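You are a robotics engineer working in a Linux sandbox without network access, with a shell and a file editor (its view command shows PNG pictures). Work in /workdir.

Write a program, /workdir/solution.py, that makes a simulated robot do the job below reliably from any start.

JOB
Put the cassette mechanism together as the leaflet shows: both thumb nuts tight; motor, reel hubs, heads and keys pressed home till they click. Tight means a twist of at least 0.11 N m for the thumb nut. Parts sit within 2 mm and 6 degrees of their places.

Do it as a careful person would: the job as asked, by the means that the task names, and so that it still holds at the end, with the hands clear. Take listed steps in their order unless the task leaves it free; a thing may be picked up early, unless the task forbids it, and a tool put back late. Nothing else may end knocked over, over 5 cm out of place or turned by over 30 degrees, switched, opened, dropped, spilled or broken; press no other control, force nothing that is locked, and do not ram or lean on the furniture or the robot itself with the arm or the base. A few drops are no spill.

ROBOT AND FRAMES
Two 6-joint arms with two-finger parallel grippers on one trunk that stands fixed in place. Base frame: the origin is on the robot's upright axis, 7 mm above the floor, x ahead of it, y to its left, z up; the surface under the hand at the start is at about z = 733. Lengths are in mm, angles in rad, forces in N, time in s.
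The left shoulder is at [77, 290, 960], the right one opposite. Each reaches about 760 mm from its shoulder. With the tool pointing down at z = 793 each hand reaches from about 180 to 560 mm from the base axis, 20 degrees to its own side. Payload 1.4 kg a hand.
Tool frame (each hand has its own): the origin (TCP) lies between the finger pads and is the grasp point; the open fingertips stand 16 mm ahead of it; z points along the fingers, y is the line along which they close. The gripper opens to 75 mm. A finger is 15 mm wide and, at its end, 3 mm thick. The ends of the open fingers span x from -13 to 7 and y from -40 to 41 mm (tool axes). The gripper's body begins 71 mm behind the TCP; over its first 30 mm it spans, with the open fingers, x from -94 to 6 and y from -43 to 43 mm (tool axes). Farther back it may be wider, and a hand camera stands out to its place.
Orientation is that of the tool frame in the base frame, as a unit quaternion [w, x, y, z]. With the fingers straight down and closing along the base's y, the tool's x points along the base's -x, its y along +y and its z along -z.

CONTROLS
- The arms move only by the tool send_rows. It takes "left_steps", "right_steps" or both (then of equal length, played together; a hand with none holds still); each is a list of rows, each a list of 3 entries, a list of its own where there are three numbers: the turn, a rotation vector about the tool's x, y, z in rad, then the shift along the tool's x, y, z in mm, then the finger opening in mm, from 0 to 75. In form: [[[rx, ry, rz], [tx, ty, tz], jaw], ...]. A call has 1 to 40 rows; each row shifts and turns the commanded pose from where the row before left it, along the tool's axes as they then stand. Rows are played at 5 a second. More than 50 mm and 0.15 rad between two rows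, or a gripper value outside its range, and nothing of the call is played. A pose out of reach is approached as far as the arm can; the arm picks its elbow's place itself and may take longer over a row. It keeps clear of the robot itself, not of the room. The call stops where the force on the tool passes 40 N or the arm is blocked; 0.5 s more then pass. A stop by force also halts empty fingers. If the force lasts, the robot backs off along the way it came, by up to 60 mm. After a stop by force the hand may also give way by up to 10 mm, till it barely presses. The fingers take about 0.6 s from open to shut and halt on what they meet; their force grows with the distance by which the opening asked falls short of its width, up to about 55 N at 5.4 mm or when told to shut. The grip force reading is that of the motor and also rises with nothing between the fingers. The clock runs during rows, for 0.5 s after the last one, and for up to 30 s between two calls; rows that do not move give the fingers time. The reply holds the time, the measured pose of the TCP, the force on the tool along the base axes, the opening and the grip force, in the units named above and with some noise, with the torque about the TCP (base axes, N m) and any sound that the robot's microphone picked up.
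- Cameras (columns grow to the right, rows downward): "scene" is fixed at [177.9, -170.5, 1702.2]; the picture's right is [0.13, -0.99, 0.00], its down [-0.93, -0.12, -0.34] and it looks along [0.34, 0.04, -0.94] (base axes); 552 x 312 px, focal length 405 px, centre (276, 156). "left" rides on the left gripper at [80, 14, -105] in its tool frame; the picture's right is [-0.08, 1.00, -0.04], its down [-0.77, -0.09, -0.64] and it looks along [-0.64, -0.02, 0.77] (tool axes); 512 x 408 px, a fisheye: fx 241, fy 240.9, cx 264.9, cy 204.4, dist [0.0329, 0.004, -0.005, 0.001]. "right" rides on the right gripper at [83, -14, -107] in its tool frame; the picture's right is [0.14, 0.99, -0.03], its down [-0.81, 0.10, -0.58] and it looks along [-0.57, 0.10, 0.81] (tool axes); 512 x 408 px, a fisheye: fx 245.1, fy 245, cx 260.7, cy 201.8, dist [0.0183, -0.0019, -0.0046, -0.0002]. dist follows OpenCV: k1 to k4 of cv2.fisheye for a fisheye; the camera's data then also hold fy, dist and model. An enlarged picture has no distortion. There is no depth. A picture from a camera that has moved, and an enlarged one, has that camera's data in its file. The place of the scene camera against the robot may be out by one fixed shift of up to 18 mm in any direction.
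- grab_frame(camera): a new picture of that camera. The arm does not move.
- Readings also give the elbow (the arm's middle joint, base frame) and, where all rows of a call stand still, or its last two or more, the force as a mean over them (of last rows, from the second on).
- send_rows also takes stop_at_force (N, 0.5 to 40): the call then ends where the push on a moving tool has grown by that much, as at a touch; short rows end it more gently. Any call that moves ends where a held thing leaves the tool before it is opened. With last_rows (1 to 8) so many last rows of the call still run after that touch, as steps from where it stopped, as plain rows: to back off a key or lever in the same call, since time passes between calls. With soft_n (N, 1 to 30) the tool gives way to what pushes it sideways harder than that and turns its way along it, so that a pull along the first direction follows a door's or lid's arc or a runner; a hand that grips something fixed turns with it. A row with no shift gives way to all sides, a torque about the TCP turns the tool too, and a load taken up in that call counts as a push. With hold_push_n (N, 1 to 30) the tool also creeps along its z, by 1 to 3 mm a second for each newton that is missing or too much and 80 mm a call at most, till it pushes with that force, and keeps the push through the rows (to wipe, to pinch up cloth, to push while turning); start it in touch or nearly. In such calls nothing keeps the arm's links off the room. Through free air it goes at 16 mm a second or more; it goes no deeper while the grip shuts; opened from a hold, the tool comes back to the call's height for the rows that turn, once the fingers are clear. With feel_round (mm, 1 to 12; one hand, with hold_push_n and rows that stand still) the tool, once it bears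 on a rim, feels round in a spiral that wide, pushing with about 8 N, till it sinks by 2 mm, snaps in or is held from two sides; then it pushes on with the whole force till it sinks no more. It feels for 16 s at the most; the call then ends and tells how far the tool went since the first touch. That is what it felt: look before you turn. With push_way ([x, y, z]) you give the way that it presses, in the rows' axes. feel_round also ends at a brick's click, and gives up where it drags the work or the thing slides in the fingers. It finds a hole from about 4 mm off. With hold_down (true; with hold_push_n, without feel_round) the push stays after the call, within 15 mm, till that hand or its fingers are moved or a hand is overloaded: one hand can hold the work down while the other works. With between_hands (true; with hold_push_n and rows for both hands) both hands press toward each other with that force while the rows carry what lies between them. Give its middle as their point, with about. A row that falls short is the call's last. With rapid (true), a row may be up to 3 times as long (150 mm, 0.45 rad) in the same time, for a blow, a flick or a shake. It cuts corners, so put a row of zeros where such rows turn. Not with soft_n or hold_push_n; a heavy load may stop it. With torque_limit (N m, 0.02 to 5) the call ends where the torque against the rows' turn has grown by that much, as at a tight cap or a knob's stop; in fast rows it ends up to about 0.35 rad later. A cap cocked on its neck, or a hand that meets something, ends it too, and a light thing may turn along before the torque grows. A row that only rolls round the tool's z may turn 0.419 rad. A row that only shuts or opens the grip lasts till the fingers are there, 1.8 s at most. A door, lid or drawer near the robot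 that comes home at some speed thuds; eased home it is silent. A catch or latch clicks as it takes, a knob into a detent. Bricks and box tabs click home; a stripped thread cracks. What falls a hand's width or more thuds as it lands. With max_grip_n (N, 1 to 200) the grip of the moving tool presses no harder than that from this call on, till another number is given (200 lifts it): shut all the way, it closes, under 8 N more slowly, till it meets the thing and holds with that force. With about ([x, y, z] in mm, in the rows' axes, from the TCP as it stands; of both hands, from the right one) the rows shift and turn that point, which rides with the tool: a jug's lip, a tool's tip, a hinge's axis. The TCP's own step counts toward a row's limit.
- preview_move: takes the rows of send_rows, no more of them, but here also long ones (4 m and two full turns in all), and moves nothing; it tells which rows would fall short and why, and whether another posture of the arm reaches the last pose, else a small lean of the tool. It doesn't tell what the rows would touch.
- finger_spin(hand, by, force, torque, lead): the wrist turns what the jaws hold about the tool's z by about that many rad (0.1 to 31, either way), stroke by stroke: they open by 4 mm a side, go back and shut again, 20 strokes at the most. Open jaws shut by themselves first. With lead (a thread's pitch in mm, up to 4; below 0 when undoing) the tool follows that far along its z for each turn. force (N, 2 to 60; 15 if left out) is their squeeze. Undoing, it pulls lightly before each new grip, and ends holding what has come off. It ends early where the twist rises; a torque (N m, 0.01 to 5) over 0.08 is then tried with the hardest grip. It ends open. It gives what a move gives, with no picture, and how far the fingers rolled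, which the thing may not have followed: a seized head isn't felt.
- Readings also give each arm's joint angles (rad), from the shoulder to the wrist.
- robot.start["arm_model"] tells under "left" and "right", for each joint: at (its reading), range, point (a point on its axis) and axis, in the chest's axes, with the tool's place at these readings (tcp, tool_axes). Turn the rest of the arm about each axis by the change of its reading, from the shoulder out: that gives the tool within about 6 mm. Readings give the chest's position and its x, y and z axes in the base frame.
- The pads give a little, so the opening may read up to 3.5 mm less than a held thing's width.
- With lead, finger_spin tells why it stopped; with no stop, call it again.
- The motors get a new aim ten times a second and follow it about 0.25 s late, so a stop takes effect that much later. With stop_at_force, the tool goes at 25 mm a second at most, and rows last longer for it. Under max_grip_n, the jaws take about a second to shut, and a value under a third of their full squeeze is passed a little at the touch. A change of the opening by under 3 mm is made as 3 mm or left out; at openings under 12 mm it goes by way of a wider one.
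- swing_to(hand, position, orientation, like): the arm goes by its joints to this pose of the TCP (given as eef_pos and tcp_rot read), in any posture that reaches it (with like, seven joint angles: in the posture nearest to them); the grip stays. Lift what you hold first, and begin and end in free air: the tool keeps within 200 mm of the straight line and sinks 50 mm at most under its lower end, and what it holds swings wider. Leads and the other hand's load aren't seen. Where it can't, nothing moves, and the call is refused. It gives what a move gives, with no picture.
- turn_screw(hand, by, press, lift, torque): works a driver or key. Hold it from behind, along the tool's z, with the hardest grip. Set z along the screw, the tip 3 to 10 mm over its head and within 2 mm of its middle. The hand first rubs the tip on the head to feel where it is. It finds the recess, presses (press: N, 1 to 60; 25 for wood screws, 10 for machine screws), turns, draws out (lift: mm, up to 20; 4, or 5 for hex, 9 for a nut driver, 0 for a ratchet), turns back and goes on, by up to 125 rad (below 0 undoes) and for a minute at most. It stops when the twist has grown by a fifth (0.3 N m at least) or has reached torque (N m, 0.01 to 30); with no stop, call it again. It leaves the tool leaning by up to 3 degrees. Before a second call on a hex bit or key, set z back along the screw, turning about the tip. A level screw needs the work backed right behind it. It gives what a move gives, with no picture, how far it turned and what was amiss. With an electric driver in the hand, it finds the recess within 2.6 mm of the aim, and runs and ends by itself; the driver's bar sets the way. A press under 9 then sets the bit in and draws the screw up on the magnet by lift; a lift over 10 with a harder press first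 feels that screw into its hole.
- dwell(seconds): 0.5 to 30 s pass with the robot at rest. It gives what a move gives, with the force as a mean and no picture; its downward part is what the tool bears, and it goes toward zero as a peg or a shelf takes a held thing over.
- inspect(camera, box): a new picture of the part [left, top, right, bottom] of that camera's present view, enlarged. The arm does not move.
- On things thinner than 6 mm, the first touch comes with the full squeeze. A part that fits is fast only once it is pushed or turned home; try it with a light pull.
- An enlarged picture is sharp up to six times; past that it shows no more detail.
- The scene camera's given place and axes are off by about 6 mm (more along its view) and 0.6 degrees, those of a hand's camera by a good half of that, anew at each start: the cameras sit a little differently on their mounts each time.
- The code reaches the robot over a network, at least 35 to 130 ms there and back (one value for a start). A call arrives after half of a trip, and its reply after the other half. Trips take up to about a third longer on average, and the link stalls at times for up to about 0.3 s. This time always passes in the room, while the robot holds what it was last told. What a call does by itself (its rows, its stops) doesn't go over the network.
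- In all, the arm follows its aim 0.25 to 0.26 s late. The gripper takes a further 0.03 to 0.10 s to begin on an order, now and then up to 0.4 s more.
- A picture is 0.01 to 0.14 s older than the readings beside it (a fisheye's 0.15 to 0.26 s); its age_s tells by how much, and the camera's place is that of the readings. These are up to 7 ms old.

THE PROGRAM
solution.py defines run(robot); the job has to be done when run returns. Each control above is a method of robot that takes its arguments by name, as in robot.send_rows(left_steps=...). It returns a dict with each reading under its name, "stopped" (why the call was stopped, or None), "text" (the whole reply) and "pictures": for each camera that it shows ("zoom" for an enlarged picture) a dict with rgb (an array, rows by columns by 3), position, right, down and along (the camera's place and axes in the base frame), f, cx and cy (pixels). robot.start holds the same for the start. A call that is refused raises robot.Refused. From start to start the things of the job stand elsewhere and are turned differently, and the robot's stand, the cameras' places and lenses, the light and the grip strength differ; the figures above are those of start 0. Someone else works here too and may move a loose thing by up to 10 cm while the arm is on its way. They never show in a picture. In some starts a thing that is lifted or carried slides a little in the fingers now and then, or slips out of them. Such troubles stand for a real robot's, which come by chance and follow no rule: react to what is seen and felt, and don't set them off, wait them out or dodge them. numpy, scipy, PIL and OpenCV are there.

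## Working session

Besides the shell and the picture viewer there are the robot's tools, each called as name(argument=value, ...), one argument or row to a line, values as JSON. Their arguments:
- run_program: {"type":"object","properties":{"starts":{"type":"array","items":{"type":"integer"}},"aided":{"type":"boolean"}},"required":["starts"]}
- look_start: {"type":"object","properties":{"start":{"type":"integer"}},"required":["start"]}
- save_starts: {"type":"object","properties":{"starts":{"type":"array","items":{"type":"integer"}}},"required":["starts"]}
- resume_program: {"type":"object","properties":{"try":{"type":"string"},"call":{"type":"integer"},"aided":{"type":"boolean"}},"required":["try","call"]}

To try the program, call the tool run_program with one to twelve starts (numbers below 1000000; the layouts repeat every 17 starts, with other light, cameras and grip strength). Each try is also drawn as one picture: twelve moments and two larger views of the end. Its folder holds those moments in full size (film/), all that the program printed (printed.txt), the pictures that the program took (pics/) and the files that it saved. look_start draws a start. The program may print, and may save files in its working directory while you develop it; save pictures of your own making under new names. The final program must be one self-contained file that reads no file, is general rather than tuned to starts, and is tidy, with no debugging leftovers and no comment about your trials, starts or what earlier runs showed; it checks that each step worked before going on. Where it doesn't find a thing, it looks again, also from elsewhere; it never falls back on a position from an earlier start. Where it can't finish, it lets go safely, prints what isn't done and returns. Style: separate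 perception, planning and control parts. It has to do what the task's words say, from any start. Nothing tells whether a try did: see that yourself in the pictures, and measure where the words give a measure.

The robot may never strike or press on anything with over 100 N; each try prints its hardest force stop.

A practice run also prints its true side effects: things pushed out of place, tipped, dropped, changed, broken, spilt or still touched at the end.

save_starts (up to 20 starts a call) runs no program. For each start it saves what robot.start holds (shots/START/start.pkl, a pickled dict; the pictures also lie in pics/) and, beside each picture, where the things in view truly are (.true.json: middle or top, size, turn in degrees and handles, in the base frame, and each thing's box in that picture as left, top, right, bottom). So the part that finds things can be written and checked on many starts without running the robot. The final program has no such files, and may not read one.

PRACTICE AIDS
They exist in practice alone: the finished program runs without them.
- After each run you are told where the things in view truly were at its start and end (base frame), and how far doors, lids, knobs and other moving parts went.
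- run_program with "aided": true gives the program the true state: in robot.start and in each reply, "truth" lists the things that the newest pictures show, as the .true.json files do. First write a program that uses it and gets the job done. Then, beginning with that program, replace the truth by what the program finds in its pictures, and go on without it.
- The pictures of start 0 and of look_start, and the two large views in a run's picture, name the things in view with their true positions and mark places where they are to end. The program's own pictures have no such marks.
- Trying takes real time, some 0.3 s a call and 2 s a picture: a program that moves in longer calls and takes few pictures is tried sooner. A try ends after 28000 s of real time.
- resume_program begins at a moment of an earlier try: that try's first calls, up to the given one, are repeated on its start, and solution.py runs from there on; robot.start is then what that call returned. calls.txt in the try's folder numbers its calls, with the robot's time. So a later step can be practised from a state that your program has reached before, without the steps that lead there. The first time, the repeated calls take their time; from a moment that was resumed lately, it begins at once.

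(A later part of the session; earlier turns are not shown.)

```bash
cd /workdir && cat src/s45_calibration.py src/s80_station.py src/s85_handling.py src/s90_job.py
```

```text
# =====================================================================================
# PERCEPTION: where the hands truly are
# =====================================================================================

# What the motors tell of an arm: its joints, and the side (-1..1) of its play that each lies on.
Posture = namedtuple("Posture", "joints play")
Sighting = namedtuple("Sighting", "hand posture seen")  # seen: the chassis, at unit scale, from the camera


def gravity_torques(hand, joints):
    """Rough torques (N m) of the arm's own weight on its joints."""
    frames = link_frames(hand, joints)
    pivots = [ARM_BASE[hand]] + [frame[..., :3, 3] for frame in frames[:5]]
    middles = [(a + b) / 2 for a, b in zip(pivots, pivots[1:])] + [(frames[5] @ (-40, 0, -105, 1))[..., :3]]
    weights = 0.00981 * np.array([0, 1.5, 1.0, 0.45, 0.4, 0.7])
    torques = []
    for k, axis in enumerate(JOINT_AXES):
        lever = sum(w * (middle - pivots[k]) for w, middle in zip(weights[k:], middles[k:]))
        torques.append(lever[..., 0] * frames[k][..., 1, axis] - lever[..., 1] * frames[k][..., 0, axis])
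    return np.stack(torques, -1)


def base_alignment():
    """The step of an arm's base that best makes up for joint offsets and sag over the workspace."""
    by_base, by_joints = [], []
    for place in itertools.product((210, 370), (-130, 130), (-160, -40)):
        tool = pose(TOOL_DOWN, ARM_BASE["left"] + place)
        joints = backward("left", tool)
        moves = jacobian("left", joints, tool[:3, 3])[3:]
        by_base.append(np.c_[np.cross(np.eye(3), place).T, np.eye(3)])
        by_joints.append(np.c_[moves, moves * gravity_torques("left", joints)])
    return -np.linalg.pinv(np.vstack(by_base)) @ np.vstack(by_joints)


class Calibration:
    """The arms' errors, the cameras' seats, and the chassis' place and scale, from sightings of it."""

    # Rows: joint offsets, sag for each N m, play (degrees); steps of the camera and the base (degrees, mm).
    UNITS = np.array([[DEG] * 6] * 3 + [[DEG] * 3 + [1] * 3] * 2)
    USUAL = UNITS * [[0] * 6, [0, 0.06, 0.04, 0.5, 1.1, 0], [-0.12, -0.03, 0, -0.01, -0.03, -0.05], [0] * 6, [0] * 6]
    SPREAD = UNITS * [[1, 0.7, 0.7, 2.5, 2.5, 3.5], [1e-3, 0.05, 0.08, 0.4, 0.4, 0.1],
                      [0.04, 0.02, 0.02, 0.02, 0.02, 0.02], [0.25] * 3 + [4] * 3, [0.4] * 3 + [2.5] * 3]

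    def __init__(self, mounts):
        self.given_mounts = mounts
        self.errors = {hand: self.USUAL.copy() for hand in SIDES}
        self.alignment = base_alignment()
        self.chassis, self.scale = np.eye(4), 0.96
        self.sightings = []
        self.finger_fits = []  # (hand, the tool from the camera, root of the information)

    def mount(self, hand):
        """The camera's frame in the tool's."""
        return nudge(self.given_mounts[hand], self.errors[hand][3])

    def _base(self, hand):
        step = self.alignment @ self.errors[hand][:2].ravel() + self.errors[hand][4]
        return shift(step[3:]) @ turn(step[:3], ARM_BASE[hand])

    def _true_joints(self, hand, posture):
        offsets, sag, play = self.errors[hand][:3]
        return posture.joints + offsets + sag * gravity_torques(hand, posture.joints) + play * posture.play

    def tool(self, hand, posture):
        return self._base(hand) @ forward(hand, self._true_joints(hand, posture))

    def motor_joints(self, hand, tools, play=0.0):
        """What the motors read when the tool truly is at these frames."""
        wanted = joints = backward(hand, inv(self._base(hand)) @ tools)
        for _ in range(2):
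            joints = joints + wanted - self._true_joints(hand, Posture(joints, play))
        return joints

    def add(self, hand, posture, seen):
        self.sightings.append(Sighting(hand, posture, pose(seen[:3, :3], seen[:3, 3] / self.scale)))

    def solve(self):
        stacks = {}
        for hand in SIDES:
            own = [s for s in self.sightings if s.hand == hand]
            if own:
                stacks[hand] = (Posture(*np.swapaxes([s.posture for s in own], 0, 1)), np.array([s.seen for s in own]))

        def misfit(x):
            self.chassis, self.scale = pose(rot(x[3] * DEG * EZ), x[:3]), x[4] / 100
            self.errors = dict(zip(SIDES, self.USUAL + self.SPREAD * x[5:].reshape(2, 5, 6)))
            terms = [x[5:], [(self.scale - 0.96) / 0.05], 1e-3 * (x - start)[:4]]
            for hand, (postures, seen) in stacks.items():
                seen = seen.copy()
                seen[:, :3, 3] *= self.scale
                off = shift(-CHASSIS_MIDDLE) @ inv(self.chassis) @ self.tool(hand, postures) @ self.mount(hand)
                off = off @ seen @ shift(CHASSIS_MIDDLE)
                doubt = 0.3 + np.linalg.norm(seen[:, :3, 3], axis=1, keepdims=True) / 1000
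                scaled = np.c_[rotvec(off) / 0.007 / doubt, off[:, :3, 3] / doubt].ravel()
                terms.append(scaled / (1 + (scaled / 3) ** 2) ** 0.3)
            for hand, seen, root in self.finger_fits:
                terms.append(root @ step_between(seen, inv(self.mount(hand))))
            return np.concatenate(terms)

        start = np.r_[self.chassis[:3, 3], heading(self.chassis[:3, 0]) / DEG, self.scale * 100,
                      np.ravel([(self.errors[hand] - self.USUAL) / self.SPREAD for hand in SIDES])]
        misfit(least_squares(misfit, start, method="lm", ftol=1e-4, x_scale=1.0).x)


# =====================================================================================
# CONTROL: moving about the bench and looking round
# =====================================================================================


def raised_posture(hand, place, yaw):
    side = SIDES[hand]
    return backward(hand, pose(rot(side * yaw * EZ) @ rot(-0.45 * EY) @ TOOL_DOWN, np.multiply(place, (1, side, 1))))


class Station:
    """The two arms with their cameras at the bench. One arm works at a time, while the other waits aside."""

    OVERVIEW = {hand: raised_posture(hand, (330, 330, 1040), -0.35) for hand in SIDES}
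    ASIDE = {hand: raised_posture(hand, (290, 450, 1040), 0.3) for hand in SIDES}

    def __init__(self, robot):
        start = robot.start
        self.calibration = Calibration({hand: inv(read_tool(start, hand)) @ camera_frame(start["pictures"][hand])
                                        for hand in SIDES})
        self.arms = {hand: Arm(robot, hand, self.calibration) for hand in SIDES}
        self.cameras = {hand: Camera(robot, arm) for hand, arm in self.arms.items()}
        self.at_work = set(SIDES)
        self.bench = self.lookouts = None

    def room(self, without=None):
        return Room(self.bench, self.calibration, without)

    def travel(self, hand, goal, held=None):
        """Go to a posture by a clear route."""
        for other in self.at_work - {hand}:
            self.step_aside(other)
        self.at_work.add(hand)
        self._go(hand, goal, held)

    def step_aside(self, hand):
        self._go(hand, self.ASIDE[hand])
        self.at_work.discard(hand)

    def _go(self, hand, goal, held=None):
        arm = self.arms[hand]
        load = apply(inv(arm.tool) @ held.frame, held.kind.plain.corners[::3]) if held else ()
        route = self.room(held).route(hand, arm.joints, goal, arm.opening, load)
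        if route is None:
            raise Setback(f"the {hand} arm has no clear way")
        arm.go(route)

    def set_bench(self, behind=None, leaflet=None):
        """Take the bench to be where the calibration has it; an unseen leaflet is taken to stand close behind."""
        self.bench = Bench(self.calibration.chassis, self.calibration.scale, leaflet)
        if leaflet is None:
            self.bench.leaflet = Fit(leaflet_frame(self.bench, behind), 0, 0, 0, None, 1.3)
        room = self.room()
        self.lookouts = {hand: Lookouts(hand, room) for hand in SIDES}

    def get_bearings(self):
        """Find the board, and learn the errors of both arms by looking at the chassis from many sides."""
        for hand, arm in self.arms.items():
            arm.go([self.OVERVIEW[hand]])
        self.calibration.chassis = find_board([camera.whole() for camera in self.cameras.values()])
        for hand, arm in self.arms.items():
            arm.go([self.ASIDE[hand]])
        self.at_work.clear()
        self.set_bench(behind=70)
        for hand in sorted(SIDES, key=lambda hand: np.linalg.norm(ARM_BASE[hand] - self.bench.frame[:3, 3])):
            self._calibrate(hand)

    def _calibrate(self, hand):
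        arm, calibration = self.arms[hand], self.calibration
        visited, sightings, fingers = [], 0, 0
        while sightings < 9 or fingers < 2:
            if len(visited) > 18:
                raise Setback(f"the {hand} camera can't make out the chassis and its own fingers")
            middle, lookouts = apply(calibration.chassis, CHASSIS_MIDDLE), self.lookouts[hand]
            costs = lookouts.costs(middle, (330, 260, 180)[sightings % 3], (0.75, 0.6)[sightings % 2])
            if visited:
                costs -= 2.5 * np.linalg.norm(lookouts.joints[:, None] - visited, axis=2).min(1)
            visited.append(lookouts.joints[costs.argmin()])
            arm.opening = 75 - 20 * (fingers == 1)
            self.travel(hand, visited[-1])
            if fingers < 2:
                fingers += self._sight_fingers(hand)
            view = self.cameras[hand].view(middle, 135 if sightings else 190)
            seen = find_chassis(view, self.bench.chassis.scaled(calibration.scale / self.bench.scale), calibration.chassis)
            if seen.support > 0.55 and seen.count > 120:
                calibration.add(hand, arm.posture, inv(view.frame) @ seen.frame)
                sightings += 1
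                if sightings in (1, 3, 9):
                    calibration.solve()
                    self.set_bench(behind=115)

    def _sight_fingers(self, hand):
        arm = self.arms[hand]
        view = self.cameras[hand].view(apply(arm.tool, (0, 0, 0)), 25 + 0.6 * arm.width)
        seen = find_fingers(view, arm.tool, arm.width)
        if seen.support > 0.6:
            doubt = np.linalg.inv(seen.information) + np.linalg.inv(stiffness(0.002, 0.15))
            self.calibration.finger_fits.append(
                (hand, inv(view.frame) @ seen.frame, np.linalg.cholesky(np.linalg.inv(doubt)).T))
        return seen.support > 0.6

    def views_of(self, point, radius, distance, steepness=0.75, hands=tuple(SIDES)):
        """Views of a point from one lookout after another, each from a new side."""
        eyes = []
        while True:
            options = []
            for hand in hands:
                lookouts = self.lookouts[hand]
                costs = lookouts.costs(point, distance, steepness) + 1.5 * (hand not in self.at_work)
                costs += 0.4 * np.abs(lookouts.joints - self.arms[hand].joints).max(1)
                for eye in eyes:
                    costs += 6 * np.exp(8 * (unit(lookouts.cameras[:, :3, 3] - point) @ unit(eye - point) - 1))
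                options.append((costs.min(), hand, costs.argmin()))
            _, hand, best = min(options)
            self.arms[hand].opening = 75
            self.travel(hand, self.lookouts[hand].joints[best])
            view = self.cameras[hand].view(point, radius)
            eyes.append(view.eye)
            yield view

    def read_leaflet(self):
        """Find the leaflet, and read from it in which order the keys go."""
        views, leaflet = [], None
        for view in itertools.islice(self.views_of(apply(leaflet_frame(self.bench, 170), (15, 150, 0)), 300, 480, 0), 5):
            views = views[-1:] + [view]
            leaflet = find_leaflet(views, self.bench)
            if leaflet.support > 0.55 and leaflet.count > 200:
                break
        else:
            raise Setback("the leaflet wasn't found")
        self.set_bench(leaflet=leaflet)
        drawing = apply(leaflet.frame, leaflet.scale * Model(top_view_solids()).middle)
        orders = []
        for view in itertools.islice(self.views_of(drawing, 75, 280, 0), 6):
            order = read_key_order(view, leaflet)
            if order and order in orders:
                return order
            orders.append(order)
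        raise Setback("the order of the keys couldn't be read from the leaflet")

    def missing(self, names):
        """Which of the parts named aren't known for sure."""
        return Counter(names) - Counter(part.kind.name for part in self.bench.parts if part.sure)

    def search(self, names, looks, near=None):
        """Look over the bench, first near a point, till all the parts named are known or the looks are spent."""
        bench = self.bench
        grid = np.stack(np.meshgrid(np.arange(-540, 541, 24), np.arange(-264, 313, 24), [BOARD_TOP]), -1).reshape(-1, 3)
        cells = apply(bench.frame, bench.scale * (grid + np.r_[BOARD_MIDDLE, 0]))
        on_leaflet = apply(inv(bench.leaflet.frame), cells)
        cells = cells[bench.on_table(cells) & (cells[:, 0] > 150)
                      & ((np.abs(on_leaflet[:, 0]) > LEAFLET_SIZE[0] / 2) | (on_leaflet[:, 2] > 0))]
        chance = np.exp(-np.maximum(bench.beyond_board(cells) - 50, 0) / 25)
        if near is not None:
            chance *= 0.02 + np.exp(-(np.linalg.norm(cells - near, axis=1) / 110) ** 2)
        covers, tried = {}, []
        for hand, lookouts in self.lookouts.items():
            distance, slope, off = lookouts.sight(cells)
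            covers[hand] = ((distance < 350) & (off < 0.47)) * np.clip((slope - 0.5) / 0.25, 0, 1).astype(np.float32)
        for look in range(looks):
            if not self.missing(names):
                return
            gains = {hand: covers[hand] @ chance * (1 if hand in self.at_work else 0.6) for hand in SIDES}
            hand = max(gains, key=lambda hand: gains[hand].max())
            camera, lookouts, best = self.cameras[hand], self.lookouts[hand], gains[hand].argmax()
            self.arms[hand].opening = 75
            self.travel(hand, lookouts.joints[best])
            view = camera.view(apply(camera.frame, 100 * Lookouts.BEST_SIGHT), 62)
            spots = unexplained_spots(view, bench)
            likely = (bench.beyond_board(spots) < 70 + 8 * look) & bench.on_table(spots)
            if near is None and look < 10:
                likely &= ~bench.on_chassis(spots)
            for spot in spots[likely & view.shows_well(spots)][:20]:
                if self.missing(names) and sum(np.linalg.norm(spot - other) < 12 for other in tried) < 2:
                    tried.append(spot)
                    self._identify(camera, view, spot)
            chance *= 1 - 0.92 * covers[hand][best] * view.shows_well(cells)
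            covers[hand][np.linalg.norm(lookouts.cameras[:, :3, 3] - view.eye, axis=1) < 70] *= 0.6

    def _identify(self, camera, view, spot):
        """Look closely at a spot of a wide view, and note the part that lies there."""
        bench = self.bench
        there = [part for part in bench.parts if part.kind.plain.hides(
            apply(inv(part.frame), view.eye), apply(inv(part.frame), [2 * spot - view.eye]), 2)[0]]
        if any(part.sure for part in there):
            return
        bench.parts = [part for part in bench.parts if part not in there]
        for large in (True, False):
            found = recognise(view if large else camera.view(spot, 42), bench, spot,
                              [kind for kind in bench.kinds.values() if kind.large == large])
            if found and all(np.linalg.norm(found.middle - other.middle) > 10 for other in bench.parts if other.sure):
                there.append(found)
                if found.likeness > 0.7:
                    break
        bench.parts += sorted(there, key=lambda part: part.likeness)[-1:]

    def look_again(self, part):
        """Look closely at where a part should lie, and note what lies there in its stead; that may be None."""
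        bench, found = self.bench, []
        bench.parts.remove(part)
        kinds = [kind for kind in bench.kinds.values() if kind.large == part.kind.large]
        for view in itertools.islice(self.views_of(part.middle, part.kind.model.radius + 25, 200, 0.65), 3):
            found += filter(None, [recognise(view, bench, part.middle, kinds)])
            if found and found[-1].likeness > 0.62:
                break
        best = max(found, key=lambda part: part.likeness, default=None)
        bench.parts += [best] if best else []
        return best


# =====================================================================================
# CONTROL: handling a part
# =====================================================================================


class Handling:
    """One hand's carry of one part: taking it, and setting it down or into its seat."""

    def __init__(self, station, part, carry):
        self.station, self.bench, self.part, self.carry = station, station.bench, part, carry
        self.arm, self.camera = station.arms[carry.hand], station.cameras[carry.hand]
        self.grasp = carry.grasp
        self.chassis = self.bench.frame  # as this hand's camera last saw it

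    def _come_down(self, tool, held=None):
        commands = self.arm.descent(tool, 18)
        self.station.travel(self.arm.hand, commands[0], held)
        self.arm.go(commands)

    def _close_view(self):
        part, radius = self.part, self.part.kind.model.radius + 9
        things = [(model, shift(0, 0, -2.5) @ frame) for model, frame in self.bench.things(part, sure=True)]
        return self.camera.view(part.middle, radius).among(things, part.middle, radius)

    def _see_lying(self):
        seen = refind_lying(self._close_view(), self.part.kind, self.part.frame)
        if seen.support < 0.5:
            raise Setback(f"the {self.part.kind.name} isn't where it was")
        self.part.frame = seen.frame

    def _see_held(self):
        part, tool = self.part, self.arm.tool
        if not -4 < self.arm.width - self.carry.width < 2.5:
            raise Setback(f"the {part.kind.name} isn't in the fingers as it should be")
        part.frame = tool @ inv(self.grasp)
        view = self._close_view()
        seen = refind_held(view, part.kind, part.frame, tool)
        if seen.support < 0.45:
            raise Setback(f"the {part.kind.name} can't be made out in the fingers")
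        part.frame, self.grasp = seen.frame, inv(seen.frame) @ tool
        return view

    def take(self):
        arm, part = self.arm, self.part
        arm.opening = self.carry.opening
        tool = part.frame @ self.grasp
        height = apply(part.frame, part.kind.plain.corners)[:, 2].max() + 10 - placed(tool[None], Room.FINGERS)[2].min()
        self._come_down(shift(0, 0, height) @ tool)
        self._see_lying()
        for attempt in range(4):
            arm.go(arm.descent(part.frame @ self.grasp, height))
            self._see_lying()
            off = step_between(part.frame @ self.grasp, arm.tool)[3:]
            if np.linalg.norm(off * (1, 0.5, 1)) < 0.8 + 0.25 * attempt:
                break
        else:
            raise Setback(f"the fingers didn't get round the {part.kind.name}")
        self.grasp = inv(part.frame) @ arm.tool @ shift(0, -off[1], 0)
        arm.set_fingers(0)
        arm.rise(height)
        self._see_held()

    def set_down(self):
        arm, part = self.arm, self.part
        tool = self.carry.goal @ self.carry.grasp
        tool = shift(0, 0, self.bench.board_top - part.kind.foot(tool @ inv(self.grasp))) @ tool
        self._come_down(shift(0, 0, 6) @ tool, part)
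        arm.sink(shift(0, 0, -4) @ tool)
        self.let_go()
        down = max(part.kind.stands, key=lambda down: -part.frame[2, :3] @ down)
        frame = turn(swing(part.frame[:3, :3] @ down, -EZ), part.middle) @ part.frame
        part.frame = shift(0, 0, self.bench.board_top - part.kind.foot(frame)) @ frame

    def let_go(self):
        arm = self.arm
        arm.relax()
        self.part.frame = arm.tool @ inv(self.grasp)
        arm.set_fingers(self.carry.width + TIGHT_GAP)
        arm.rise(30)

    def _see_seat(self, place):
        """Where the held part is, in the frame of its place on the chassis."""
        close, part = self._see_held(), self.part
        views = [close, self.camera.view(apply(self.camera.frame, 100 * Lookouts.BEST_SIGHT) + 0.4 * (part.middle - close.eye), 100)]
        fitted = [(other.kind.plain, self.chassis @ inv(self.bench.frame) @ other.frame, 1.0)
                  for other in self.bench.parts if other.seat and other is not part]
        for view in views:
            view.screens = view.screens[:2] + fitted + [(part.kind.plain, part.frame, 1.0)]
        prior = stiffness(0.01, 3)
        rough = fit(views[1:], self.bench.chassis, self.chassis, prior, (14, 10, 7, 5, 3))
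        seen = fit(views, self.bench.chassis, rough.frame, prior, (5, 3, 2, 2), self.chassis)
        if seen.support < 0.45:
            raise Setback("the chassis can't be made out")
        self.chassis = seen.frame
        return inv(self.chassis @ place) @ part.frame

    def _best_place(self, seat):
        """The part's frame on the chassis, turned the way that suits the hand."""
        places = shift(seat.place) @ self.part.kind.twins
        room = self.station.room(self.part)
        costs = np.min([room.pose_costs(self.arm.hand, shift(0, 0, proud) @ self.bench.frame @ places @ self.grasp,
                                        self.carry.width) + 2 * proud for proud in range(5)], 0)
        if not np.isfinite(costs.min()):
            raise Setback(f"the {self.part.kind.name} can't be fitted as it is held")
        return places[costs.argmin()]

    def insert(self, seat):
        arm, place, depth = self.arm, self._best_place(seat), seat.entry - seat.place[2]

        def tool_at(height):
            return self.chassis @ shift(0, 0, height) @ place @ self.grasp

        self._come_down(tool_at(depth + 9), self.part)
        self._see_seat(place)
        for attempt in range(12):
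            arm.go(arm.descent(tool_at(depth + 2), 12))
            off = self._see_seat(place)
            if np.linalg.norm(off[:2, 3]) > seat.slack * (0.4 + 0.05 * attempt):
                continue
            if arm.sink(tool_at(depth - 5)) < 2.5:
                break
            arm.follow(arm.line(tool_at(depth + 6)))
        else:
            raise Setback(f"the {self.part.kind.name} didn't find its seat")
        arm.sink(tool_at(-4))
        off = self._see_seat(place)
        if seat.hold == "click":
            self.press()
            off = self._see_seat(place)
        self.let_go()
        self.part.frame, self.part.seat = self.bench.frame @ place, seat

    def press(self):
        arm = self.arm
        arm.clicked = False
        point, rest = self.part.frame[:3, 3], arm.joints
        for force in range(6, 35, 4):
            arm.follow([rest + arm.pushing(point, force - 2), rest + arm.pushing(point, force)])
            if arm.clicked:
                break
        arm.follow([rest + arm.pushing(point, force / 2), rest])


# =====================================================================================
# THE JOB
# =====================================================================================


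class Assembly:
    def __init__(self, station):
        self.station = station

    def locate(self, name):
        """A loose part of this kind that is known for sure."""
        station, near = self.station, None
        for _ in range(8):
            loose = [part for part in station.bench.parts if part.kind.name == name and not part.seat]
            if not loose:
                station.search([name] * (1 + sum(part.kind.name == name for part in station.bench.parts)), 8, near)
                continue
            part = max(loose, key=lambda part: part.likeness)
            if part.likeness > 0.7:
                return part
            near = part.middle
            part = station.look_again(part)
            if part and part.kind.name == name and part.sure:
                return part
        raise Setback(f"no {name} was found")

    def fit(self, seat):
        station = self.station
        for _ in range(4):
            part = self.locate(seat.kind)
            carry = CarryPlanner(station.room(part), part.kind, station.bench.frame @ shift(seat.place + 2 * EZ * ("head" in seat.kind))).plan(part.frame)
            if carry is None:
                raise Setback(f"the {seat.kind} can't be reached")
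            handling = Handling(station, part, carry)
            handling.take()
            if carry.goal is None:
                return handling.insert(seat)
            handling.set_down()
            part.likeness = 0.5
```

```bash
cd /workdir && cat src/s30_things.py exp/dbg.py exp/e9.py tools/lg.sh
```

```text
# =====================================================================================
# THE THINGS OF THE JOB, at full size. Chassis axes: x right, y to the back, z up, from the
# plate's top between the reel spindles. A part's origin is the middle of the face it sits on.
# =====================================================================================

SPINDLES = [(-21.25, 0), (21.25, 0)]
POSTS = [(-56, 8), (50, 16)]
CAM_PIN, IDLER_PIN, FLYWHEEL_PIN, ROLLER_PIN = (-42.05, -26.5), (48.3, -9.9), (80.05, -30.45), (30, -52)
MOTOR_RING = (91.75, 19.8)
HEAD_SLOTS = [(-30, -52), (0, -52)]
KEY_STEMS = [(-46 + 28 * k, -86) for k in range(4)]
CHASSIS_MIDDLE, CHASSIS_SIZE = np.array([19.9, -28.8, 0]), np.array([192, 140.5])
BOARD_MIDDLE, BOARD_SIZE = np.array([19.5, -57.5]), np.array([715, 301])
BOARD_TOP, TABLE_TOP, TABLE_FRONT = -8, -17, -258
LEAFLET_SIZE, LEAFLET_LEAN = np.array([420, 303]), 60 * DEG
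DRAWN_KEYS = [(121 + 13.45 * k, 18.5) for k in range(4)]


def pin(at, bottom, top, radius=2.0, colour="steel"):
    return [drum(radius, bottom, top - 1.6, colour, at, sides=16),
            drum(radius, top - 1.6, top, colour, at, radius - 1, sides=16)]


def blade(at, bottom, top, colour):
    return [loft(oblong(7.9, 2.8, at), bottom, top - 1.5, colour),
            loft(oblong(7.9, 2.8, at), top - 1.5, top, colour, oblong(7.4, 1.4, at))]


def chassis_solids():
    solids = [loft(oblong(*CHASSIS_SIZE, CHASSIS_MIDDLE[:2]), -5.4, -0.5, "black"),
              loft(oblong(84.2, 19.3, (0, -52.5), 2.4), 0, 8.1, "steel", style="smooth"),
              drum(17.6, 0, 7, "black", MOTOR_RING, sides=48), mark(circle(15.4, 48, MOTOR_RING), 7, "black")]
    solids += [mark(oblong(8.4, 3.2, at), 8.1, "black") for at in HEAD_SLOTS]
    for at in KEY_STEMS:
        solids += [loft(oblong(14, 14, at), 0, 3, "steel")] + blade(at, 3, 11.45, "steel")
    for at in SPINDLES:
        solids += pin(at, 0, 27.3)
    for at in (CAM_PIN, IDLER_PIN, FLYWHEEL_PIN):
        solids += pin(at, 0, 13.6)
    for at in POSTS:
        solids += [loft(circle(4.55, 6, at, np.pi / 6), 0, 14.75, "brass")] + pin(at, 14.75, 25.9, 2.35, "brass")
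    return solids + pin(ROLLER_PIN, 8.1, 20.3)


def board_solids():
    solids = [loft(oblong(*BOARD_SIZE, BOARD_MIDDLE), TABLE_TOP, BOARD_TOP, "green"),
              loft(oblong(32, 90, (-210, -148)), BOARD_TOP, 2, "wood")]
    for signs in itertools.product((1, -1), repeat=2):
        for size, at in (((16.3, 8.5), (85.85, 74.55)), ((8.5, 16.3), (100.26, 60.05))):
            solids.append(loft(oblong(*size, CHASSIS_MIDDLE[:2] + np.multiply(at, signs)), BOARD_TOP, -1.9, "wood"))
    for at in ((184.6, -30), (244.2, -30)):
        solids += [loft(oblong(16.3, 16.3, at, 2.4), BOARD_TOP, -1, "wood", style="smooth")]
    for at in ((-299, 27), (-227, 28), (-150, 28), (-289, -48), (-224, -48)):
        solids += pin(at, BOARD_TOP, -2.5, 1.8)
    return solids


def leaflet_solids():
    """The sheet and its drawings of the chassis. Axes: x right from the middle of its foot, y up the sheet."""
    drawing = np.array([[-183, 250.3], [-199.1, 207.4], [-121, 189.3], [-106.9, 235.7]])
    drawings = [drawing + (101.75 * k, 0) for k in range(4)] + [drawing + (203.2, -170.3)]
    sheet = oblong(*LEAFLET_SIZE, (0, LEAFLET_SIZE[1] / 2))
    return [mark(shape, 0, "black") for shape in [sheet, *drawings]] + top_view_solids()[:1]


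def top_view_solids():
    """The leaflet's last drawing, which shows the keys from above."""
    return [mark(oblong(92.7, 66.8, (152.65, 46.1)), 0, "black")] + [mark(oblong(10.7, 9.7, at), 0, "white") for at in DRAWN_KEYS]


def toothed(count, root, tip, bottom, top, colour):
    tooth = loft(np.array([[tip, -0.47], [tip, 0.47], [root - 0.3, 0.95], [root - 0.3, -0.95]]), bottom, top, colour)
    return [drum(root, bottom, top, colour, sides=2 * count)] + [
        moved(tooth, turn(2 * np.pi * k / count * EZ)) for k in range(count)]


def boss(bottom, colour):
    return [drum(5.48, bottom, 13, colour), mark(circle(2.15, 24), 13, "hole"), underside(circle(2.9, 24), 0, "hole")]


def gear_solids(count, colour, plain):
    radius = count / 2
    disc = [drum(radius + 0.35, 0, 3.45, colour)] if plain else toothed(count, radius - 0.1, radius + 0.8, 0, 3.45, colour)
    return disc + boss(3.45, colour)


def flywheel_solids():
    return [drum(27, 0, 6, "steel", sides=64)] + boss(6, "steel")


def deck_solids():
    holes = [circle(4.44, 24, at) for at in SPINDLES] + [circle(2.9, 24, at) for at in POSTS]
    return [loft(oblong(130, 58, (-3, -5), 4), 0, 2, "steel", style="smooth"),
            loft(oblong(25.6, 4.8, (0, 21.5)), 2, 10, "steel"),
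            mark(oblong(14, 20, (0, -1)), 2, "orange")] + [mark(hole, 2, "hole") for hole in holes]


def nut_solids(plain):
    knurl = [drum(9.25, 3.2, 12, "brass")] if plain else toothed(20, 8.72, 9.6, 3.2, 12, "brass")
    return knurl + [drum(5, 0, 3.2, "brass"), mark(circle(2.74, 24), 12, "hole"), underside(circle(3.4, 24), 0, "hole")]


def motor_solids():
    return [drum(15, 0, 22.2, "can", sides=48), drum(15, 22.2, 23.4, "can", upper=14, sides=48),
            mark(circle(13, 48), 23.4, "orange"), drum(4.5, 23.4, 25.8, "brass", upper=3.25),
            drum(3.25, 25.8, 28.4, "brass", upper=4.55)]


def hub_solids(plain):
    spline = loft(oblong(10.95, 1.87), 2, 11, "black", style="smooth")
    splines = [] if plain else [moved(spline, turn(k * np.pi / 3 * EZ)) for k in range(3)]
    return [drum(8.5, 0, 2, "black"), drum(5.1 if plain else 4.63, 2, 11, "black"), drum(4.63, 11, 12.8, "black"),
            drum(4.63, 12.8, 15, "black", upper=3), underside(circle(2.2, 24), 0, "hole")] + splines


def roller_solids():
    rings = [(circle(3.72, 24), "brass"), (circle(2.88, 24), "hole")]
    return [drum(7, 0, 11, "black")] + [f(ring, z, colour) for ring, colour in rings for f, z in ((mark, 11), (underside, 0))]


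def head_solids(width, colour):
    face = np.array([[-2, -6], [2, -6], [2, 3], [1, 5.3], [0, 6], [-1, 5.3], [-2, 3]]) * (width / 4, 1)
    return [loft(face, 0, 12, colour), mark(oblong(3.1, 4.1, (0, 3.3)), 12, "black"),
            loft(oblong(8, 3.05), -5.08, 0, "brass"), loft(oblong(6.2, 1.2), -6, -5.08, "brass", oblong(8, 3.05))]


def arrow(back, tip, width):
    return [[tip, 0], [back, width / 2], [back, -width / 2]]


def key_solids(colour, signs, ink="white"):
    return [loft(oblong(22, 20, corner=1.5), 0, 9, colour, style="smooth"), loft(oblong(22, 20), 9, 12.8, colour),
            loft(oblong(22, 20), 12.8, 14, colour, oblong(19.6, 17.6))] + [mark(sign, 14, ink) for sign in signs]


# The fingers close along an axis of the part, on opposite faces of a box (a flat one for a drum).
# With flanged, the part widens under the box, so that they have to stay above its foot.
Grip = namedtuple("Grip", "axis middle size flanged", defaults=[False])


class Kind:
    """A sort of part. repeats: how often its looks repeat in one turn (0: always). stands: the
    directions, in its own axes, that may point down when it is set down; rests: others that may when it
    has fallen; lean: by how many degrees it may be let go askew and still fall onto the face meant."""

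    def __init__(self, name, scale, solids, grips, repeats=0, plain=None, stands=(-EZ,), rests=(), lean=20):
        self.name, self.repeats, self.lean = name, repeats, lean
        self.round, self.colour = repeats not in (1, 2), solids[0].colour
        self.model = Model(solids, 0.6).scaled(scale)
        self.plain = Model(plain, 0.6).scaled(scale) if plain else self.model
        self.large = self.model.radius > 40
        self.grips = [g._replace(middle=np.multiply(g.middle, scale), size=np.multiply(g.size, scale)) for g in grips]
        self.stands, self.rests = unit(stands), unit([*stands, *rests])
        count = 24 if self.round else repeats
        self.twins = np.array([turn(2 * np.pi * k / count * EZ) for k in range(count)])

    def resting(self, down, yaw, ground):
        """Its frame when it lies that way up, with its middle over a point of the ground."""
        frame = pose(rot(yaw * EZ) @ rot(swing(down, -EZ)), ground) @ shift(-self.model.middle)
        return shift(0, 0, ground[2] - self.foot(frame)) @ frame

    def foot(self, frame):
        return apply(frame, self.plain.corners)[:, 2].min()


def catalogue(scale):
    def ends(width, height):
        return Grip(2, (0, 0, height / 2), (width, width, height))

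    def gear(name, count, colour):
        grips = [Grip(1, (0, 0, 8.25), (0, 11, 9.5), True), Grip(1, (0, 0, 1.7), (0, count + 1.4, 3.4))]
        return Kind(name, scale, gear_solids(count, colour, False), grips, count, gear_solids(count, colour, True),
                    rests=[EZ, (9.5, 0, count / 2 - 4.8)], lean=50)

    def head(name, width, colour):
        grips = [Grip(0, (0, -1.5, 6), (width, 9, 12)), Grip(1, (0, 0, 6), (0, 12, 12)), Grip(2, (0, 0, 3), (6, 1, 18))]
        return Kind(name, scale, head_solids(width, colour), grips, 1, stands=[EX, -EX, -EY], rests=[EZ, EY])

    def key(name, repeats, *looks):
        grips = [Grip(0, (0, 0, 6.4), (22, 17, 12.8)), Grip(1, (0, 0, 6.4), (19, 20, 12.8))]
        return Kind(name, scale, key_solids(*looks), grips, repeats, stands=[-EZ, EX, -EX, EY, -EY], rests=[EZ])

    kinds = [
        gear("reel gear", 34, "white"), gear("idler gear", 18, "blue"), gear("cam gear", 28, "yellow"),
        Kind("motor", scale, motor_solids(), [Grip(1, (0, 0, 15), (0, 30, 14))], rests=[EX], lean=30),
        Kind("flywheel", scale, flywheel_solids(),
             [Grip(1, (0, 0, 9.5), (0, 11, 7), True), Grip(1, (0, 0, 3), (0, 54, 6))], rests=[EZ, (7, 0, 21.5)], lean=50),
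        Kind("deck plate", scale, deck_solids(), [Grip(k, (0, 21.5, 6), (25.6, 4.8, 8), True) for k in (0, 1)], 1, lean=0),
        Kind("thumb nut", scale, nut_solids(False), [Grip(1, (0, 0, 7.6), (0, 19.1, 8.8)), ends(7, 12)], 20, nut_solids(True),
             stands=[-EZ, EX], rests=[EZ]),
        Kind("reel hub", scale, hub_solids(False), [Grip(1, (0, 0, 7.3), (0, 10.3, 10.6), True), ends(4.5, 15)], 6,
             hub_solids(True), stands=[-EZ, (10.7, 0, 3.1)], lean=30),
        head("erase head", 10, "maroon"), head("play head", 15, "steel"),
        Kind("pinch roller", scale, roller_solids(), [Grip(1, (0, 0, 5.5), (0, 14, 11)), ends(10, 11)],
             stands=[-EZ, EX], lean=30),
        key("record key", 2, "red", [circle(4.03, 24)]), key("play key", 1, "green", [arrow(-3.68, 4.59, 9.28)]),
        key("wind key", 1, "steel", [arrow(-6.05, 0, 8.15), arrow(0, 6.05, 8.15)]),
        key("stop key", 2, "white", [oblong(7, 7)], "black")]
    return {kind.name: kind for kind in kinds}


# Where a part goes. entry: the height of its foot when it first meets the seat; slack: how far off
# it may be there and still be guided in; hold: "loose", "click" or "thread".
Seat = namedtuple("Seat", "kind place entry slack hold")


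def seats(key_order, scale):
    """The places of all parts, in the leaflet's order."""
    rows = [("reel gear", at, 0, 27.3, 1.9, "loose") for at in SPINDLES]
    rows += [("idler gear", IDLER_PIN, 0, 13.6, 1.9, "loose"), ("cam gear", CAM_PIN, 0, 13.6, 1.9, "loose"),
             ("motor", MOTOR_RING, 0, 7, 1.2, "click"), ("flywheel", FLYWHEEL_PIN, 0, 13.6, 1.9, "loose"),
             ("deck plate", (0, 0), 14.75, 25.9, 1.5, "loose")]
    rows += [("thumb nut", at, 16.75, 25.9, 1.9, "thread") for at in POSTS]
    rows += [("reel hub", at, 17, 27.3, 1.5, "click") for at in SPINDLES]
    rows += [(name, at, 8.1, 14.1, 1.0, "click") for name, at in zip(("erase head", "play head"), HEAD_SLOTS)]
    rows += [("pinch roller", ROLLER_PIN, 8.1, 20.3, 1.9, "loose")]
    rows += [(name, at, 3, 11.45, 1.2, "click") for name, at in zip(key_order, KEY_STEMS)][::-1]
    return [Seat(name, np.r_[at, foot] * scale, entry * scale, slack, hold) for name, at, foot, entry, slack, hold in rows]


# A finger's sections in the tool's frame: z, x of the back edge, and y of the inner and outer faces.
FINGER = np.array([[15.2, -7.2, -0.08, 3.0], [-11.3, -29.1, 0.72, 7.73], [-38.8, -54.7, 2.6, 19.24]])
FINGER_FRONT = 6.5


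def finger_model(opening):
    solids = []
    for side in (1, -1):
        rings = [(np.array([[FINGER_FRONT, inner], [FINGER_FRONT, outer - 0.6], [FINGER_FRONT - 0.6, outer],
                            [back, outer], [back, inner]]) + (0, opening / 2))[::side] * (1, side)
                 for _, back, inner, outer in FINGER]
        solids += [loft(rings[k + 1], FINGER[k + 1, 0], FINGER[k, 0], "black", rings[k], "smooth") for k in (0, 1)]
    model = Model(solids, 0.7)
    return model.keeping((np.abs(model.tangents[:, 2]) > 0.1) | (model.points[:, 2] > 14))


class Part:
    """One part, where it was last seen. seat: where it has been fitted, or None while it is loose."""

    def __init__(self, kind, frame, likeness):
        self.kind, self.frame, self.likeness, self.seat = kind, frame, likeness, None

    @property
    def sure(self):
        return self.likeness > 0.57

    @property
    def middle(self):
        return apply(self.frame, self.kind.model.middle)


class Bench:
    """What is known of the work: the board with the chassis, the leaflet and the parts."""

    def __init__(self, frame, scale, leaflet=None):
        self.frame, self.scale, self.leaflet = frame, scale, leaflet
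        self.chassis = Model(chassis_solids(), 1.2).scaled(scale)
        self.board = Model(board_solids(), 3).scaled(scale)
        self.board_top, self.table_top = frame[2, 3] + scale * np.array([BOARD_TOP, TABLE_TOP])
        self.kinds = catalogue(scale)
        self.parts = []

    def beyond_board(self, points):
        """How far the points lie outside the board's outline (below 0: inside)."""
        local = apply(inv(self.frame), points)[..., :2] - BOARD_MIDDLE * self.scale
        return (np.abs(local) - BOARD_SIZE * self.scale / 2).max(-1)

    def on_table(self, points):
        return apply(inv(self.frame), points)[..., 1] > TABLE_FRONT * self.scale

    def on_chassis(self, points):
        return (np.abs(apply(inv(self.frame), points) / self.scale - CHASSIS_MIDDLE)[..., :2] < CHASSIS_SIZE / 2).all(-1)

    def floors(self, point, radius):
        """The heights of the broad surfaces that lie within radius of a point."""
        ring = apply(inv(self.frame), np.insert(circle(radius, 8, point[:2]), 2, 0, 1))[:, :2] / self.scale
        tops = np.full(len(ring), float(TABLE_TOP))
        for solid in self.board.solids[:2] + self.chassis.solids[:1]:
            tops[((ring > solid.high.min(0)[:2]) & (ring < solid.high.max(0)[:2])).all(1)] = solid.high[0, 2]
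        return self.frame[2, 3] + self.scale * np.unique(tops)

    def things(self, without=None, sure=False):
        """Model and frame of everything on the bench, but for one part or the chassis."""
        return [(model, self.frame) for model in (self.board, self.chassis) if model is not without] + [
            (part.kind.plain, part.frame) for part in self.parts if part is not without and part.sure >= sure]


import pickle, time, os, traceback
np.set_printoptions(precision=2,suppress=True,linewidth=170)
_print=print
def print(*a,**k):
    with open('log.txt','a') as f: _print(*a,file=f)
class Spy:
    def __init__(s,robot):
        s.robot=robot; s.start=robot.start; s.Refused=robot.Refused; s.n=0; s.truth={}; s.r=robot.start; s.note(robot.start); s.verbose=False
    def note(s,r):
        for t in r.get('truth') or []:
            L=s.truth.setdefault(t['name'],[])
            L[:]=[u for u in L if np.linalg.norm(np.subtract(u['centre'],t['centre']))>6 and t['name'] in('reel gear','thumb nut','reel hub')]+[t]
        if 'truth' in r: s.fresh=r['truth']
    def __getattr__(s,name):
        def call(**k):
            s.n+=1; r=getattr(s.robot,name)(**k); s.note(r)
            if 'time' in r:
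                s.r=r
                odd=[l for l in r['text'].split('\n') if not l.startswith(('left','right_','right joints','time','chest','head'))]
                if odd or r['stopped']: print(f'   #{s.n} REPLY',r['stopped'],odd)
            return r
        return call
def overlay(view,items,name):
    im=view.rgb[...,::-1].copy()
    for k,(m,T) in enumerate(items):
        px=np.round(outline(view,m,T)[1]).astype(int); im[px[:,1],px[:,0]]=[(255,0,255),(255,255,0),(0,0,255)][k%3]
    os.makedirs('ov',exist_ok=True); cv2.putText(im,f'{SPY.n} {name}',(3,14),0,.5,(0,255,255),1); cv2.imwrite(f'ov/{SPY.n:04d}_{name.split()[0]}.jpg',im,[1,93])
def st(a,b): return step_between(a,b)/[DEG,DEG,DEG,1,1,1]
def say(*a): print(f"#{SPY.n} t={SPY.r.get('time',0):.0f} cpu={time.process_time():.0f}",*a,flush=True)
def state(S):
    c=S.calibration; b=S.bench
    return dict(mounts=c.given_mounts,errors=c.errors,chassis=c.chassis,scale=c.scale,leaflet=tuple(b.leaflet),frame=b.frame,
      parts=[(p.kind.name,p.frame,p.seat and tuple(p.seat),p.likeness) for p in b.parts],lens={h:k.lens for h,k in S.cameras.items()},
      arms={h:(a.command,a.play,a.opening) for h,a in S.arms.items()},at_work=S.at_work,truth=SPY.truth)
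TN={'motor':'drive motor'}
def truth_off(name,mid):
    L=SPY.truth.get(TN.get(name,name+' cap'*('key' in name)),[])
    if not L: return None
    t=min(L,key=lambda t:np.linalg.norm(mid-t['centre'])); return mid-t['centre'],t['tilt']
def keep(name,**k):
    os.makedirs('dump',exist_ok=True)
    for a,v in k.items():
        if isinstance(v,View): k[a]=dict(png=cv2.imencode('.png',v.rgb)[1],f=v.focal,cx=v.centre[0]+.5,cy=v.centre[1]+.5,frame=v.frame,width=getattr(v,'width',75),tool=getattr(v,'tool',None))
    pickle.dump(k,open(f'dump/{SPY.n:04d}_{name}.pkl','wb'))
def wrap_fn(name):
    def deco(f):
        old=globals()[name]; globals()[name]=lambda *a,**k: f(old,*a,**k)
    return deco
def wrap_m(cls,name):
    def deco(f):
        old=getattr(cls,name); setattr(cls,name,lambda *a,**k: f(old,*a,**k))
    return deco
@wrap_m(Camera,'view')
def _(old,s,*a):
    v=old(s,*a); v.width=s.arm.width; v.tool=s.arm.tool; return v
@wrap_fn('unexplained_spots')
def _(old,v,b):
    sp=old(v,b); w=copy.copy(v); w.rgb=v.rgb.copy()
    for k,p in enumerate(v.project(sp).astype(int)): cv2.circle(w.rgb,tuple(map(int,p)),14,(255,0,0),1); cv2.putText(w.rgb,str(k),(int(p[0])+12,int(p[1])-8),0,.4,(255,0,0),1)
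    overlay(w,[],'tile'); keep('tile',view=v,parts=[(p.kind.name,p.frame) for p in b.parts]); say('tile',len(sp)); return sp
@wrap_fn('recognise')
def _(old,v,b,spot,kinds):
    if not kinds: return None
    p=old(v,b,spot,kinds)
    if p or kinds[0].name!='deck plate':
        keep('spot',view=v,spot=spot,kinds=[k.name for k in kinds],parts=[(q.kind.name,q.frame) for q in b.parts],got=p and (p.kind.name,p.frame))
        sup=p and round(p.likeness,2)
        overlay(v,[(p.kind.model,p.frame)] if p else [],f'spot {p and p.kind.name} {sup}')
        say('  spot',spot.round(),*((p.kind.name,sup,'up',p.frame[2,:3],truth_off(p.kind.name,p.middle)) if p else ()))
    return p
def save(S,order,name='state'):
    os.makedirs('st',exist_ok=True); pickle.dump(dict(state(S),order=order,calls=SPY.n),open(f'st/{SPY.n:04d}_{name}.pkl' if name!='state' else 'state.pkl','wb'))
def load(robot):
    """resume: pick the saved state whose readings match"""
    import glob
    for f in sorted(glob.glob('/workdir/runs/*/st/*.pkl'),reverse=True):
        d=pickle.load(open(f,'rb'))
        if abs(d['time']-robot.start['time'])<.3 and all(np.abs(np.subtract(d['pos'][h],robot.start[h+'_eef_pos'])).max()<.5 for h in SIDES): break
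    else: raise RuntimeError('no state')
    print('resumed',f); robot.start['pictures']=d['lens']; S=Station(robot); c=S.calibration
    c.given_mounts,c.errors,c.chassis,c.scale=d['mounts'],d['errors'],d['frame'],d['scale']; S.set_bench(leaflet=Fit(*d['leaflet'])); b=S.bench
    for n,f,s,l in d['parts']: b.parts.append(Part(b.kinds[n],f,l)); b.parts[-1].seat=s and min((q for q in seats(d['order'],b.scale) if q.kind==n),key=lambda q:np.linalg.norm(q.place-s[1]))
    for h,a in S.arms.items(): a.command,a.play,a.opening=d['arms'][h]
    S.at_work=d['at_work']; SPY.n=d['calls']; SPY.truth=d['truth']
    return S,d['order']
_state=state
def state(S): 
    d=dict(_state(S),time=SPY.r['time'],pos={h:SPY.r[h+'_eef_pos'] for h in SIDES})
    d['lens']={h:dict(l,rgb=np.broadcast_to(np.uint8(0),l['rgb'].shape)[...,:0]) for h,l in d['lens'].items()}; return d
for _n in ('refind_lying','refind_held'):
    @wrap_fn(_n)
    def _(old,v,k,T,*a,_n=_n):
        r=old(v,k,T,*a); overlay(v,[(k.plain,r.frame),v.screens[0][:2]],f'{_n[7:]} {k.name} {r.support:.2f}'); keep(_n,view=v,kind=k.name,guess=T,got=r.frame)
        d=r.frame[:3,3]-T[:3,3]; say('  ',_n[7:],round(r.support,2),'moved(tool)',d@v.tool[:3,:3],'turn',rotvec(r.frame@inv(T))@v.tool[:3,:3]/DEG,'w',v.width); return r
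@wrap_m(Handling,'_see_seat')
def _(old,s,place):
    c0=s.chassis; F=[]; f0=globals()['fit']
    def spy(*a,**k): r=f0(*a,**k); F.append((a[0],r)); return r
    globals()['fit']=spy
    try: off=old(s,place)
    finally:
        globals()['fit']=f0
        if len(F[-1][0])>1: overlay(F[-1][0][1],[(s.bench.chassis,F[-1][1].frame)],f'seat {F[-1][1].support:.2f}')
    cam=inv(s.chassis@place)@s.camera.frame; a=heading(cam[:3,3]); 
    say('   seat',round(F[-1][1].support,2),'chassis moved',st(c0@place,s.chassis@place),'OFF(cam az)',rot(-a*EZ)@off[:3,3],rotvec(off)/DEG); return off
@wrap_m(Arm,'sink')
def _(old,s,T,*a):
    T0=s.tool; r=old(s,T,*a); say('   sink by',round(T0[2,3]-T[2,3],1),'left',s.tool[:3,3]-T[:3,3],'F',s.force); return r
@wrap_m(Arm,'pushing')
def _(old,s,p,f,*a):
    if f%4==2: say('   push',f,'tool',s.tool[:3,3],'F',s.force)
    return old(s,p,f,*a)
@wrap_m(CarryPlanner,'plan')
def _(old,s,T,*a):
    r=old(s,T,*a); say('PLAN',s.kind.name,T[:3,3],r and (r.hand,round(r.width,1),round(r.opening,1),'cost',round(r.cost,1),'tilt',round(np.arccos(-(T@r.grasp)[2,2])/DEG),None if r.goal is None else r.goal[:3,3])); return r
def begin(robot):
    global SPY
    SPY=Spy(robot)
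    if robot.start['time']>1: return load(SPY)
    S=Station(SPY); S.get_bearings(); c=S.calibration; say(c.chassis[:3,3],c.scale)
    order=S.read_leaflet(); say(order); names=[s.kind for s in seats(order,1)]
    S.search(names,6); say('surveyed; missing',S.missing(names))
    for h in list(S.at_work): S.step_aside(h)
    save(S,order); save(S,order,'survey'); return S,order
def run(robot):
    S,order=begin(robot); A=Assembly(S)
    for k,seat in enumerate(seats(order,S.bench.scale)[:7]):
        if k<sum(p.seat is not None for p in S.bench.parts): continue
        try: A.fit(seat)
        except Exception as e: say(traceback.format_exc()); return
        save(S,order,f'seat{k}')
#!/bin/bash
# lg.sh run start : log after the survey, compacted
sed -n '/surveyed\|resumed/,$p' /workdir/runs/$1_start$2/log.txt | sed 's/np.float64//g; s/np.float32//g; s/array//g; s/ cpu=[0-9]*//; s/  */ /g; s/\[ /[/g' | grep -v '^ *File\|\^\^\|~~' | cut -c1-190
```

```bash
cd /workdir && ls runs/016_start4 exp tools; cat exp/e6.py; echo ------; cat exp/e7.py; echo -----; cat exp/k1.py; sed -n 112,135p runs/016_start4/calls.txt | cut -c1-200
```

```text
exp:
bd.py
cal2.py
cal3.py
cal4.py
ch2.py
chassis_ba.py
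dbg.py
e1.py
e2.py
e3.py
e4.py
e5.py
e6.py
e7.py
e8.py
e9.py
fing.py
k1.py
kin.py
lib0.py
lib1.py
parts.py
prep.py

runs/016_start4:
calls.txt
dump
film
film.png
log.txt
ov
pics
printed.txt
solution.py
st
state.pkl

tools:
crops.py
fake.py
lg.sh
lm.py
load.py
mk.sh
mont.py
plot.py
def run(robot):
    b=B(robot); h='right'; rng=np.random.default_rng(0); np.set_printoptions(precision=1,suppress=True,linewidth=200)
    b.go('left',tool([330,330,1040.],-0.35,0.45))
    T0=tool([500,-100,830.],0.4,0.4,0,0.); b.go(h,T0,jaw=0,tail=3); LAG=np.array([0.13,0.4,0.22,0.15,0.27,0.23])*DEG
    pos=lambda T=T0: b.T(h)[:3,3]-T[:3,3]
    def show(t,a): print(t,np.round(a,1).tolist())
    r=[]
    for k in range(8): b.play(h,[shift(0,0,.01*(-1)**k)@T0]); r.append(pos())
    show('tiny',r)
    for name,zs in (('fast',[12,12,0,0]),('slow',[12,12,10,8,6,4,2,0,0])):
        r=[]
        for k in range(8): b.play(h,[shift(0,0,z)@T0 for z in zs]); r.append(pos())
        print(name,np.mean(r,0),np.std(r,0).round(2).tolist())
    for name in ('integ','centre'):
        N=[];D=[]
        for k in range(10):
            T=shift(*rng.uniform(-4,4,2),0)@T0; b.play(h,[shift(0,0,z)@T for z in (10,10,6,2,-2)]); bias=np.zeros(6); qt=backward(h,T)
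            for n in range(10):
                e=-pos(T)
                if np.hypot(*e[:2])<.45 and abs(e[2])<1.5: break
                if name=='integ': b.play(h,[shift(e*(.9,.9,.5))@b.cmd[h]])
                else:
                    q=backward(h,b.T(h)); dq=backward(h,shift(e*(1,1,.6))@b.T(h))-q
                    if n: bias+=.4*dq
                    b.play(h,[forward(h,q+dq+bias+LAG*np.clip(dq/(.06*DEG),-1,1))])
            N.append(n); p=pos(T); c=b.cmd[h]; b.play(h,[shift(0,0,-z)@c for z in (2,4,6)]); D.append(pos(T)-p)
        print(name,N,np.mean(D,0),np.std(D,0).round(2).tolist())
------
def run(robot):
    b=B(robot); h='right'; out={}
    b.go('left',tool([330,330,1040.],-0.35,0.45))
    T0=tool([520,-300,830.],0.,0.4,0,0.); b.go(h,T0,jaw=20,tail=3)
    def P(Ts,tag,**k):
        b.play(h,Ts,**k)
        out.setdefault(tag,[]).append((Ts[-1],b.T(h),b.r[h+'_joint angles'],b.r[h+'_contact_force'],b.r[h+'_wrist_torque'],b.r['time']))
    for ax,st,n in ((0,.15,50),(1,.15,40),(0,-.5,25),(1,-.5,20),(2,-.5,25),(2,-1.5,15)):
        for k in range(n): P([shift(np.eye(3)[ax]*st)@b.cmd[h]],f'{"xyz"[ax]}{st}')
    for k in range(20): P([shift(0,0,.08*i)@b.cmd[h] for i in range(1,11)],'z10x.08')
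    for a in (.1,.3,1):
        for k in range(12): P([shift(0,0,a*(-1)**k)@b.cmd[h]],'alt')
    pickle.dump(out,open('log.pkl','wb'))
-----
exec(open('/workdir/tools/load.py').read())
def jac(h,q):
    fr=link_frames(h,q); piv=[ARM_BASE[h]]+[f[:3,3] for f in fr[:5]]
    ax=[fr[k][:3,a] for k,a in enumerate(JOINT_AXES)]
    return np.array([np.r_[a,np.cross(a,fr[5][:3,3]-p)] for a,p in zip(ax,piv)]).T
D=[];Tq=[];La=[]
ims=[]
for f in sorted(glob.glob('data/00*.pkl')):
    L=pickle.load(open(f,'rb'))
    for e in L:
        h=e['hand']
        if h=='scene' or e['tag'] in('tile','fingers','wide'): continue
        q=backward(h,camframe(e['pic'])@inv(L[0]['mount'][h])); qc=backward(h,e['cmd'])
        D.append(qc-q); Tq.append(jac(h,q).T@np.r_[1000*np.array(e['r'][h+'_wrist_torque']),e['r'][h+'_contact_force']]); La.append(e['last'])
    if 0:
        c=L[0]['cal']; X,Y=np.meshgrid(np.arange(-400,440,1.),-np.arange(-330,240,1.)); P=apply(c['chassis'],np.stack([X,Y,X*0-6],-1)*c['scale'])
        best=np.zeros(X.shape); out=np.zeros(X.shape+(3,),np.uint8)
        for e in L:
            if e['hand']!='scene' and e['tag'] in('board',):
                v=View(e['pic'],e['frame']); u=v.project(P).astype(np.float32); im=cv2.remap(v.rgb[...,::-1],u[...,0],u[...,1],cv2.INTER_LINEAR)
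                w=v.shows(u)*(im.sum(2)>100)/np.linalg.norm(P-v.eye,axis=2)+1e-9*v.shows(u); out[w>best]=im[w>best]; best=np.maximum(best,w)
        for x in range(0,840,100): out[::6,x]=255
        for y in range(30,570,100): out[y,::6]=255
        ims.append(out)

D,Tq,La=map(np.array,(D,Tq,La))
for k in range(6):
    ok=np.abs(D[:,k])<.02
    p=np.polyfit(D[ok,k],Tq[ok,k],1); big=ok&(np.abs(La[:,k])>.03)
    print(k,p,np.std(Tq[ok,k]-np.polyval(p,D[ok,k])).round(3),'lag',np.median((D*np.sign(La))[big,k])/DEG,np.std((D*np.sign(La))[big,k])/DEG,'torque',np.median((Tq*np.sign(La))[big,k]).round(3),np.std((Tq*np.sign(La))[big,k]).round(3))
112 222.1 s inspect
113 228.0 s send_rows
114 232.9 s send_rows
115 235.5 s send_rows
116 235.6 s inspect
117 238.4 s send_rows
118 238.4 s inspect
119 241.2 s send_rows
120 241.3 s inspect
121 244.0 s send_rows
122 244.1 s inspect
123 246.9 s send_rows
124 246.9 s inspect
```

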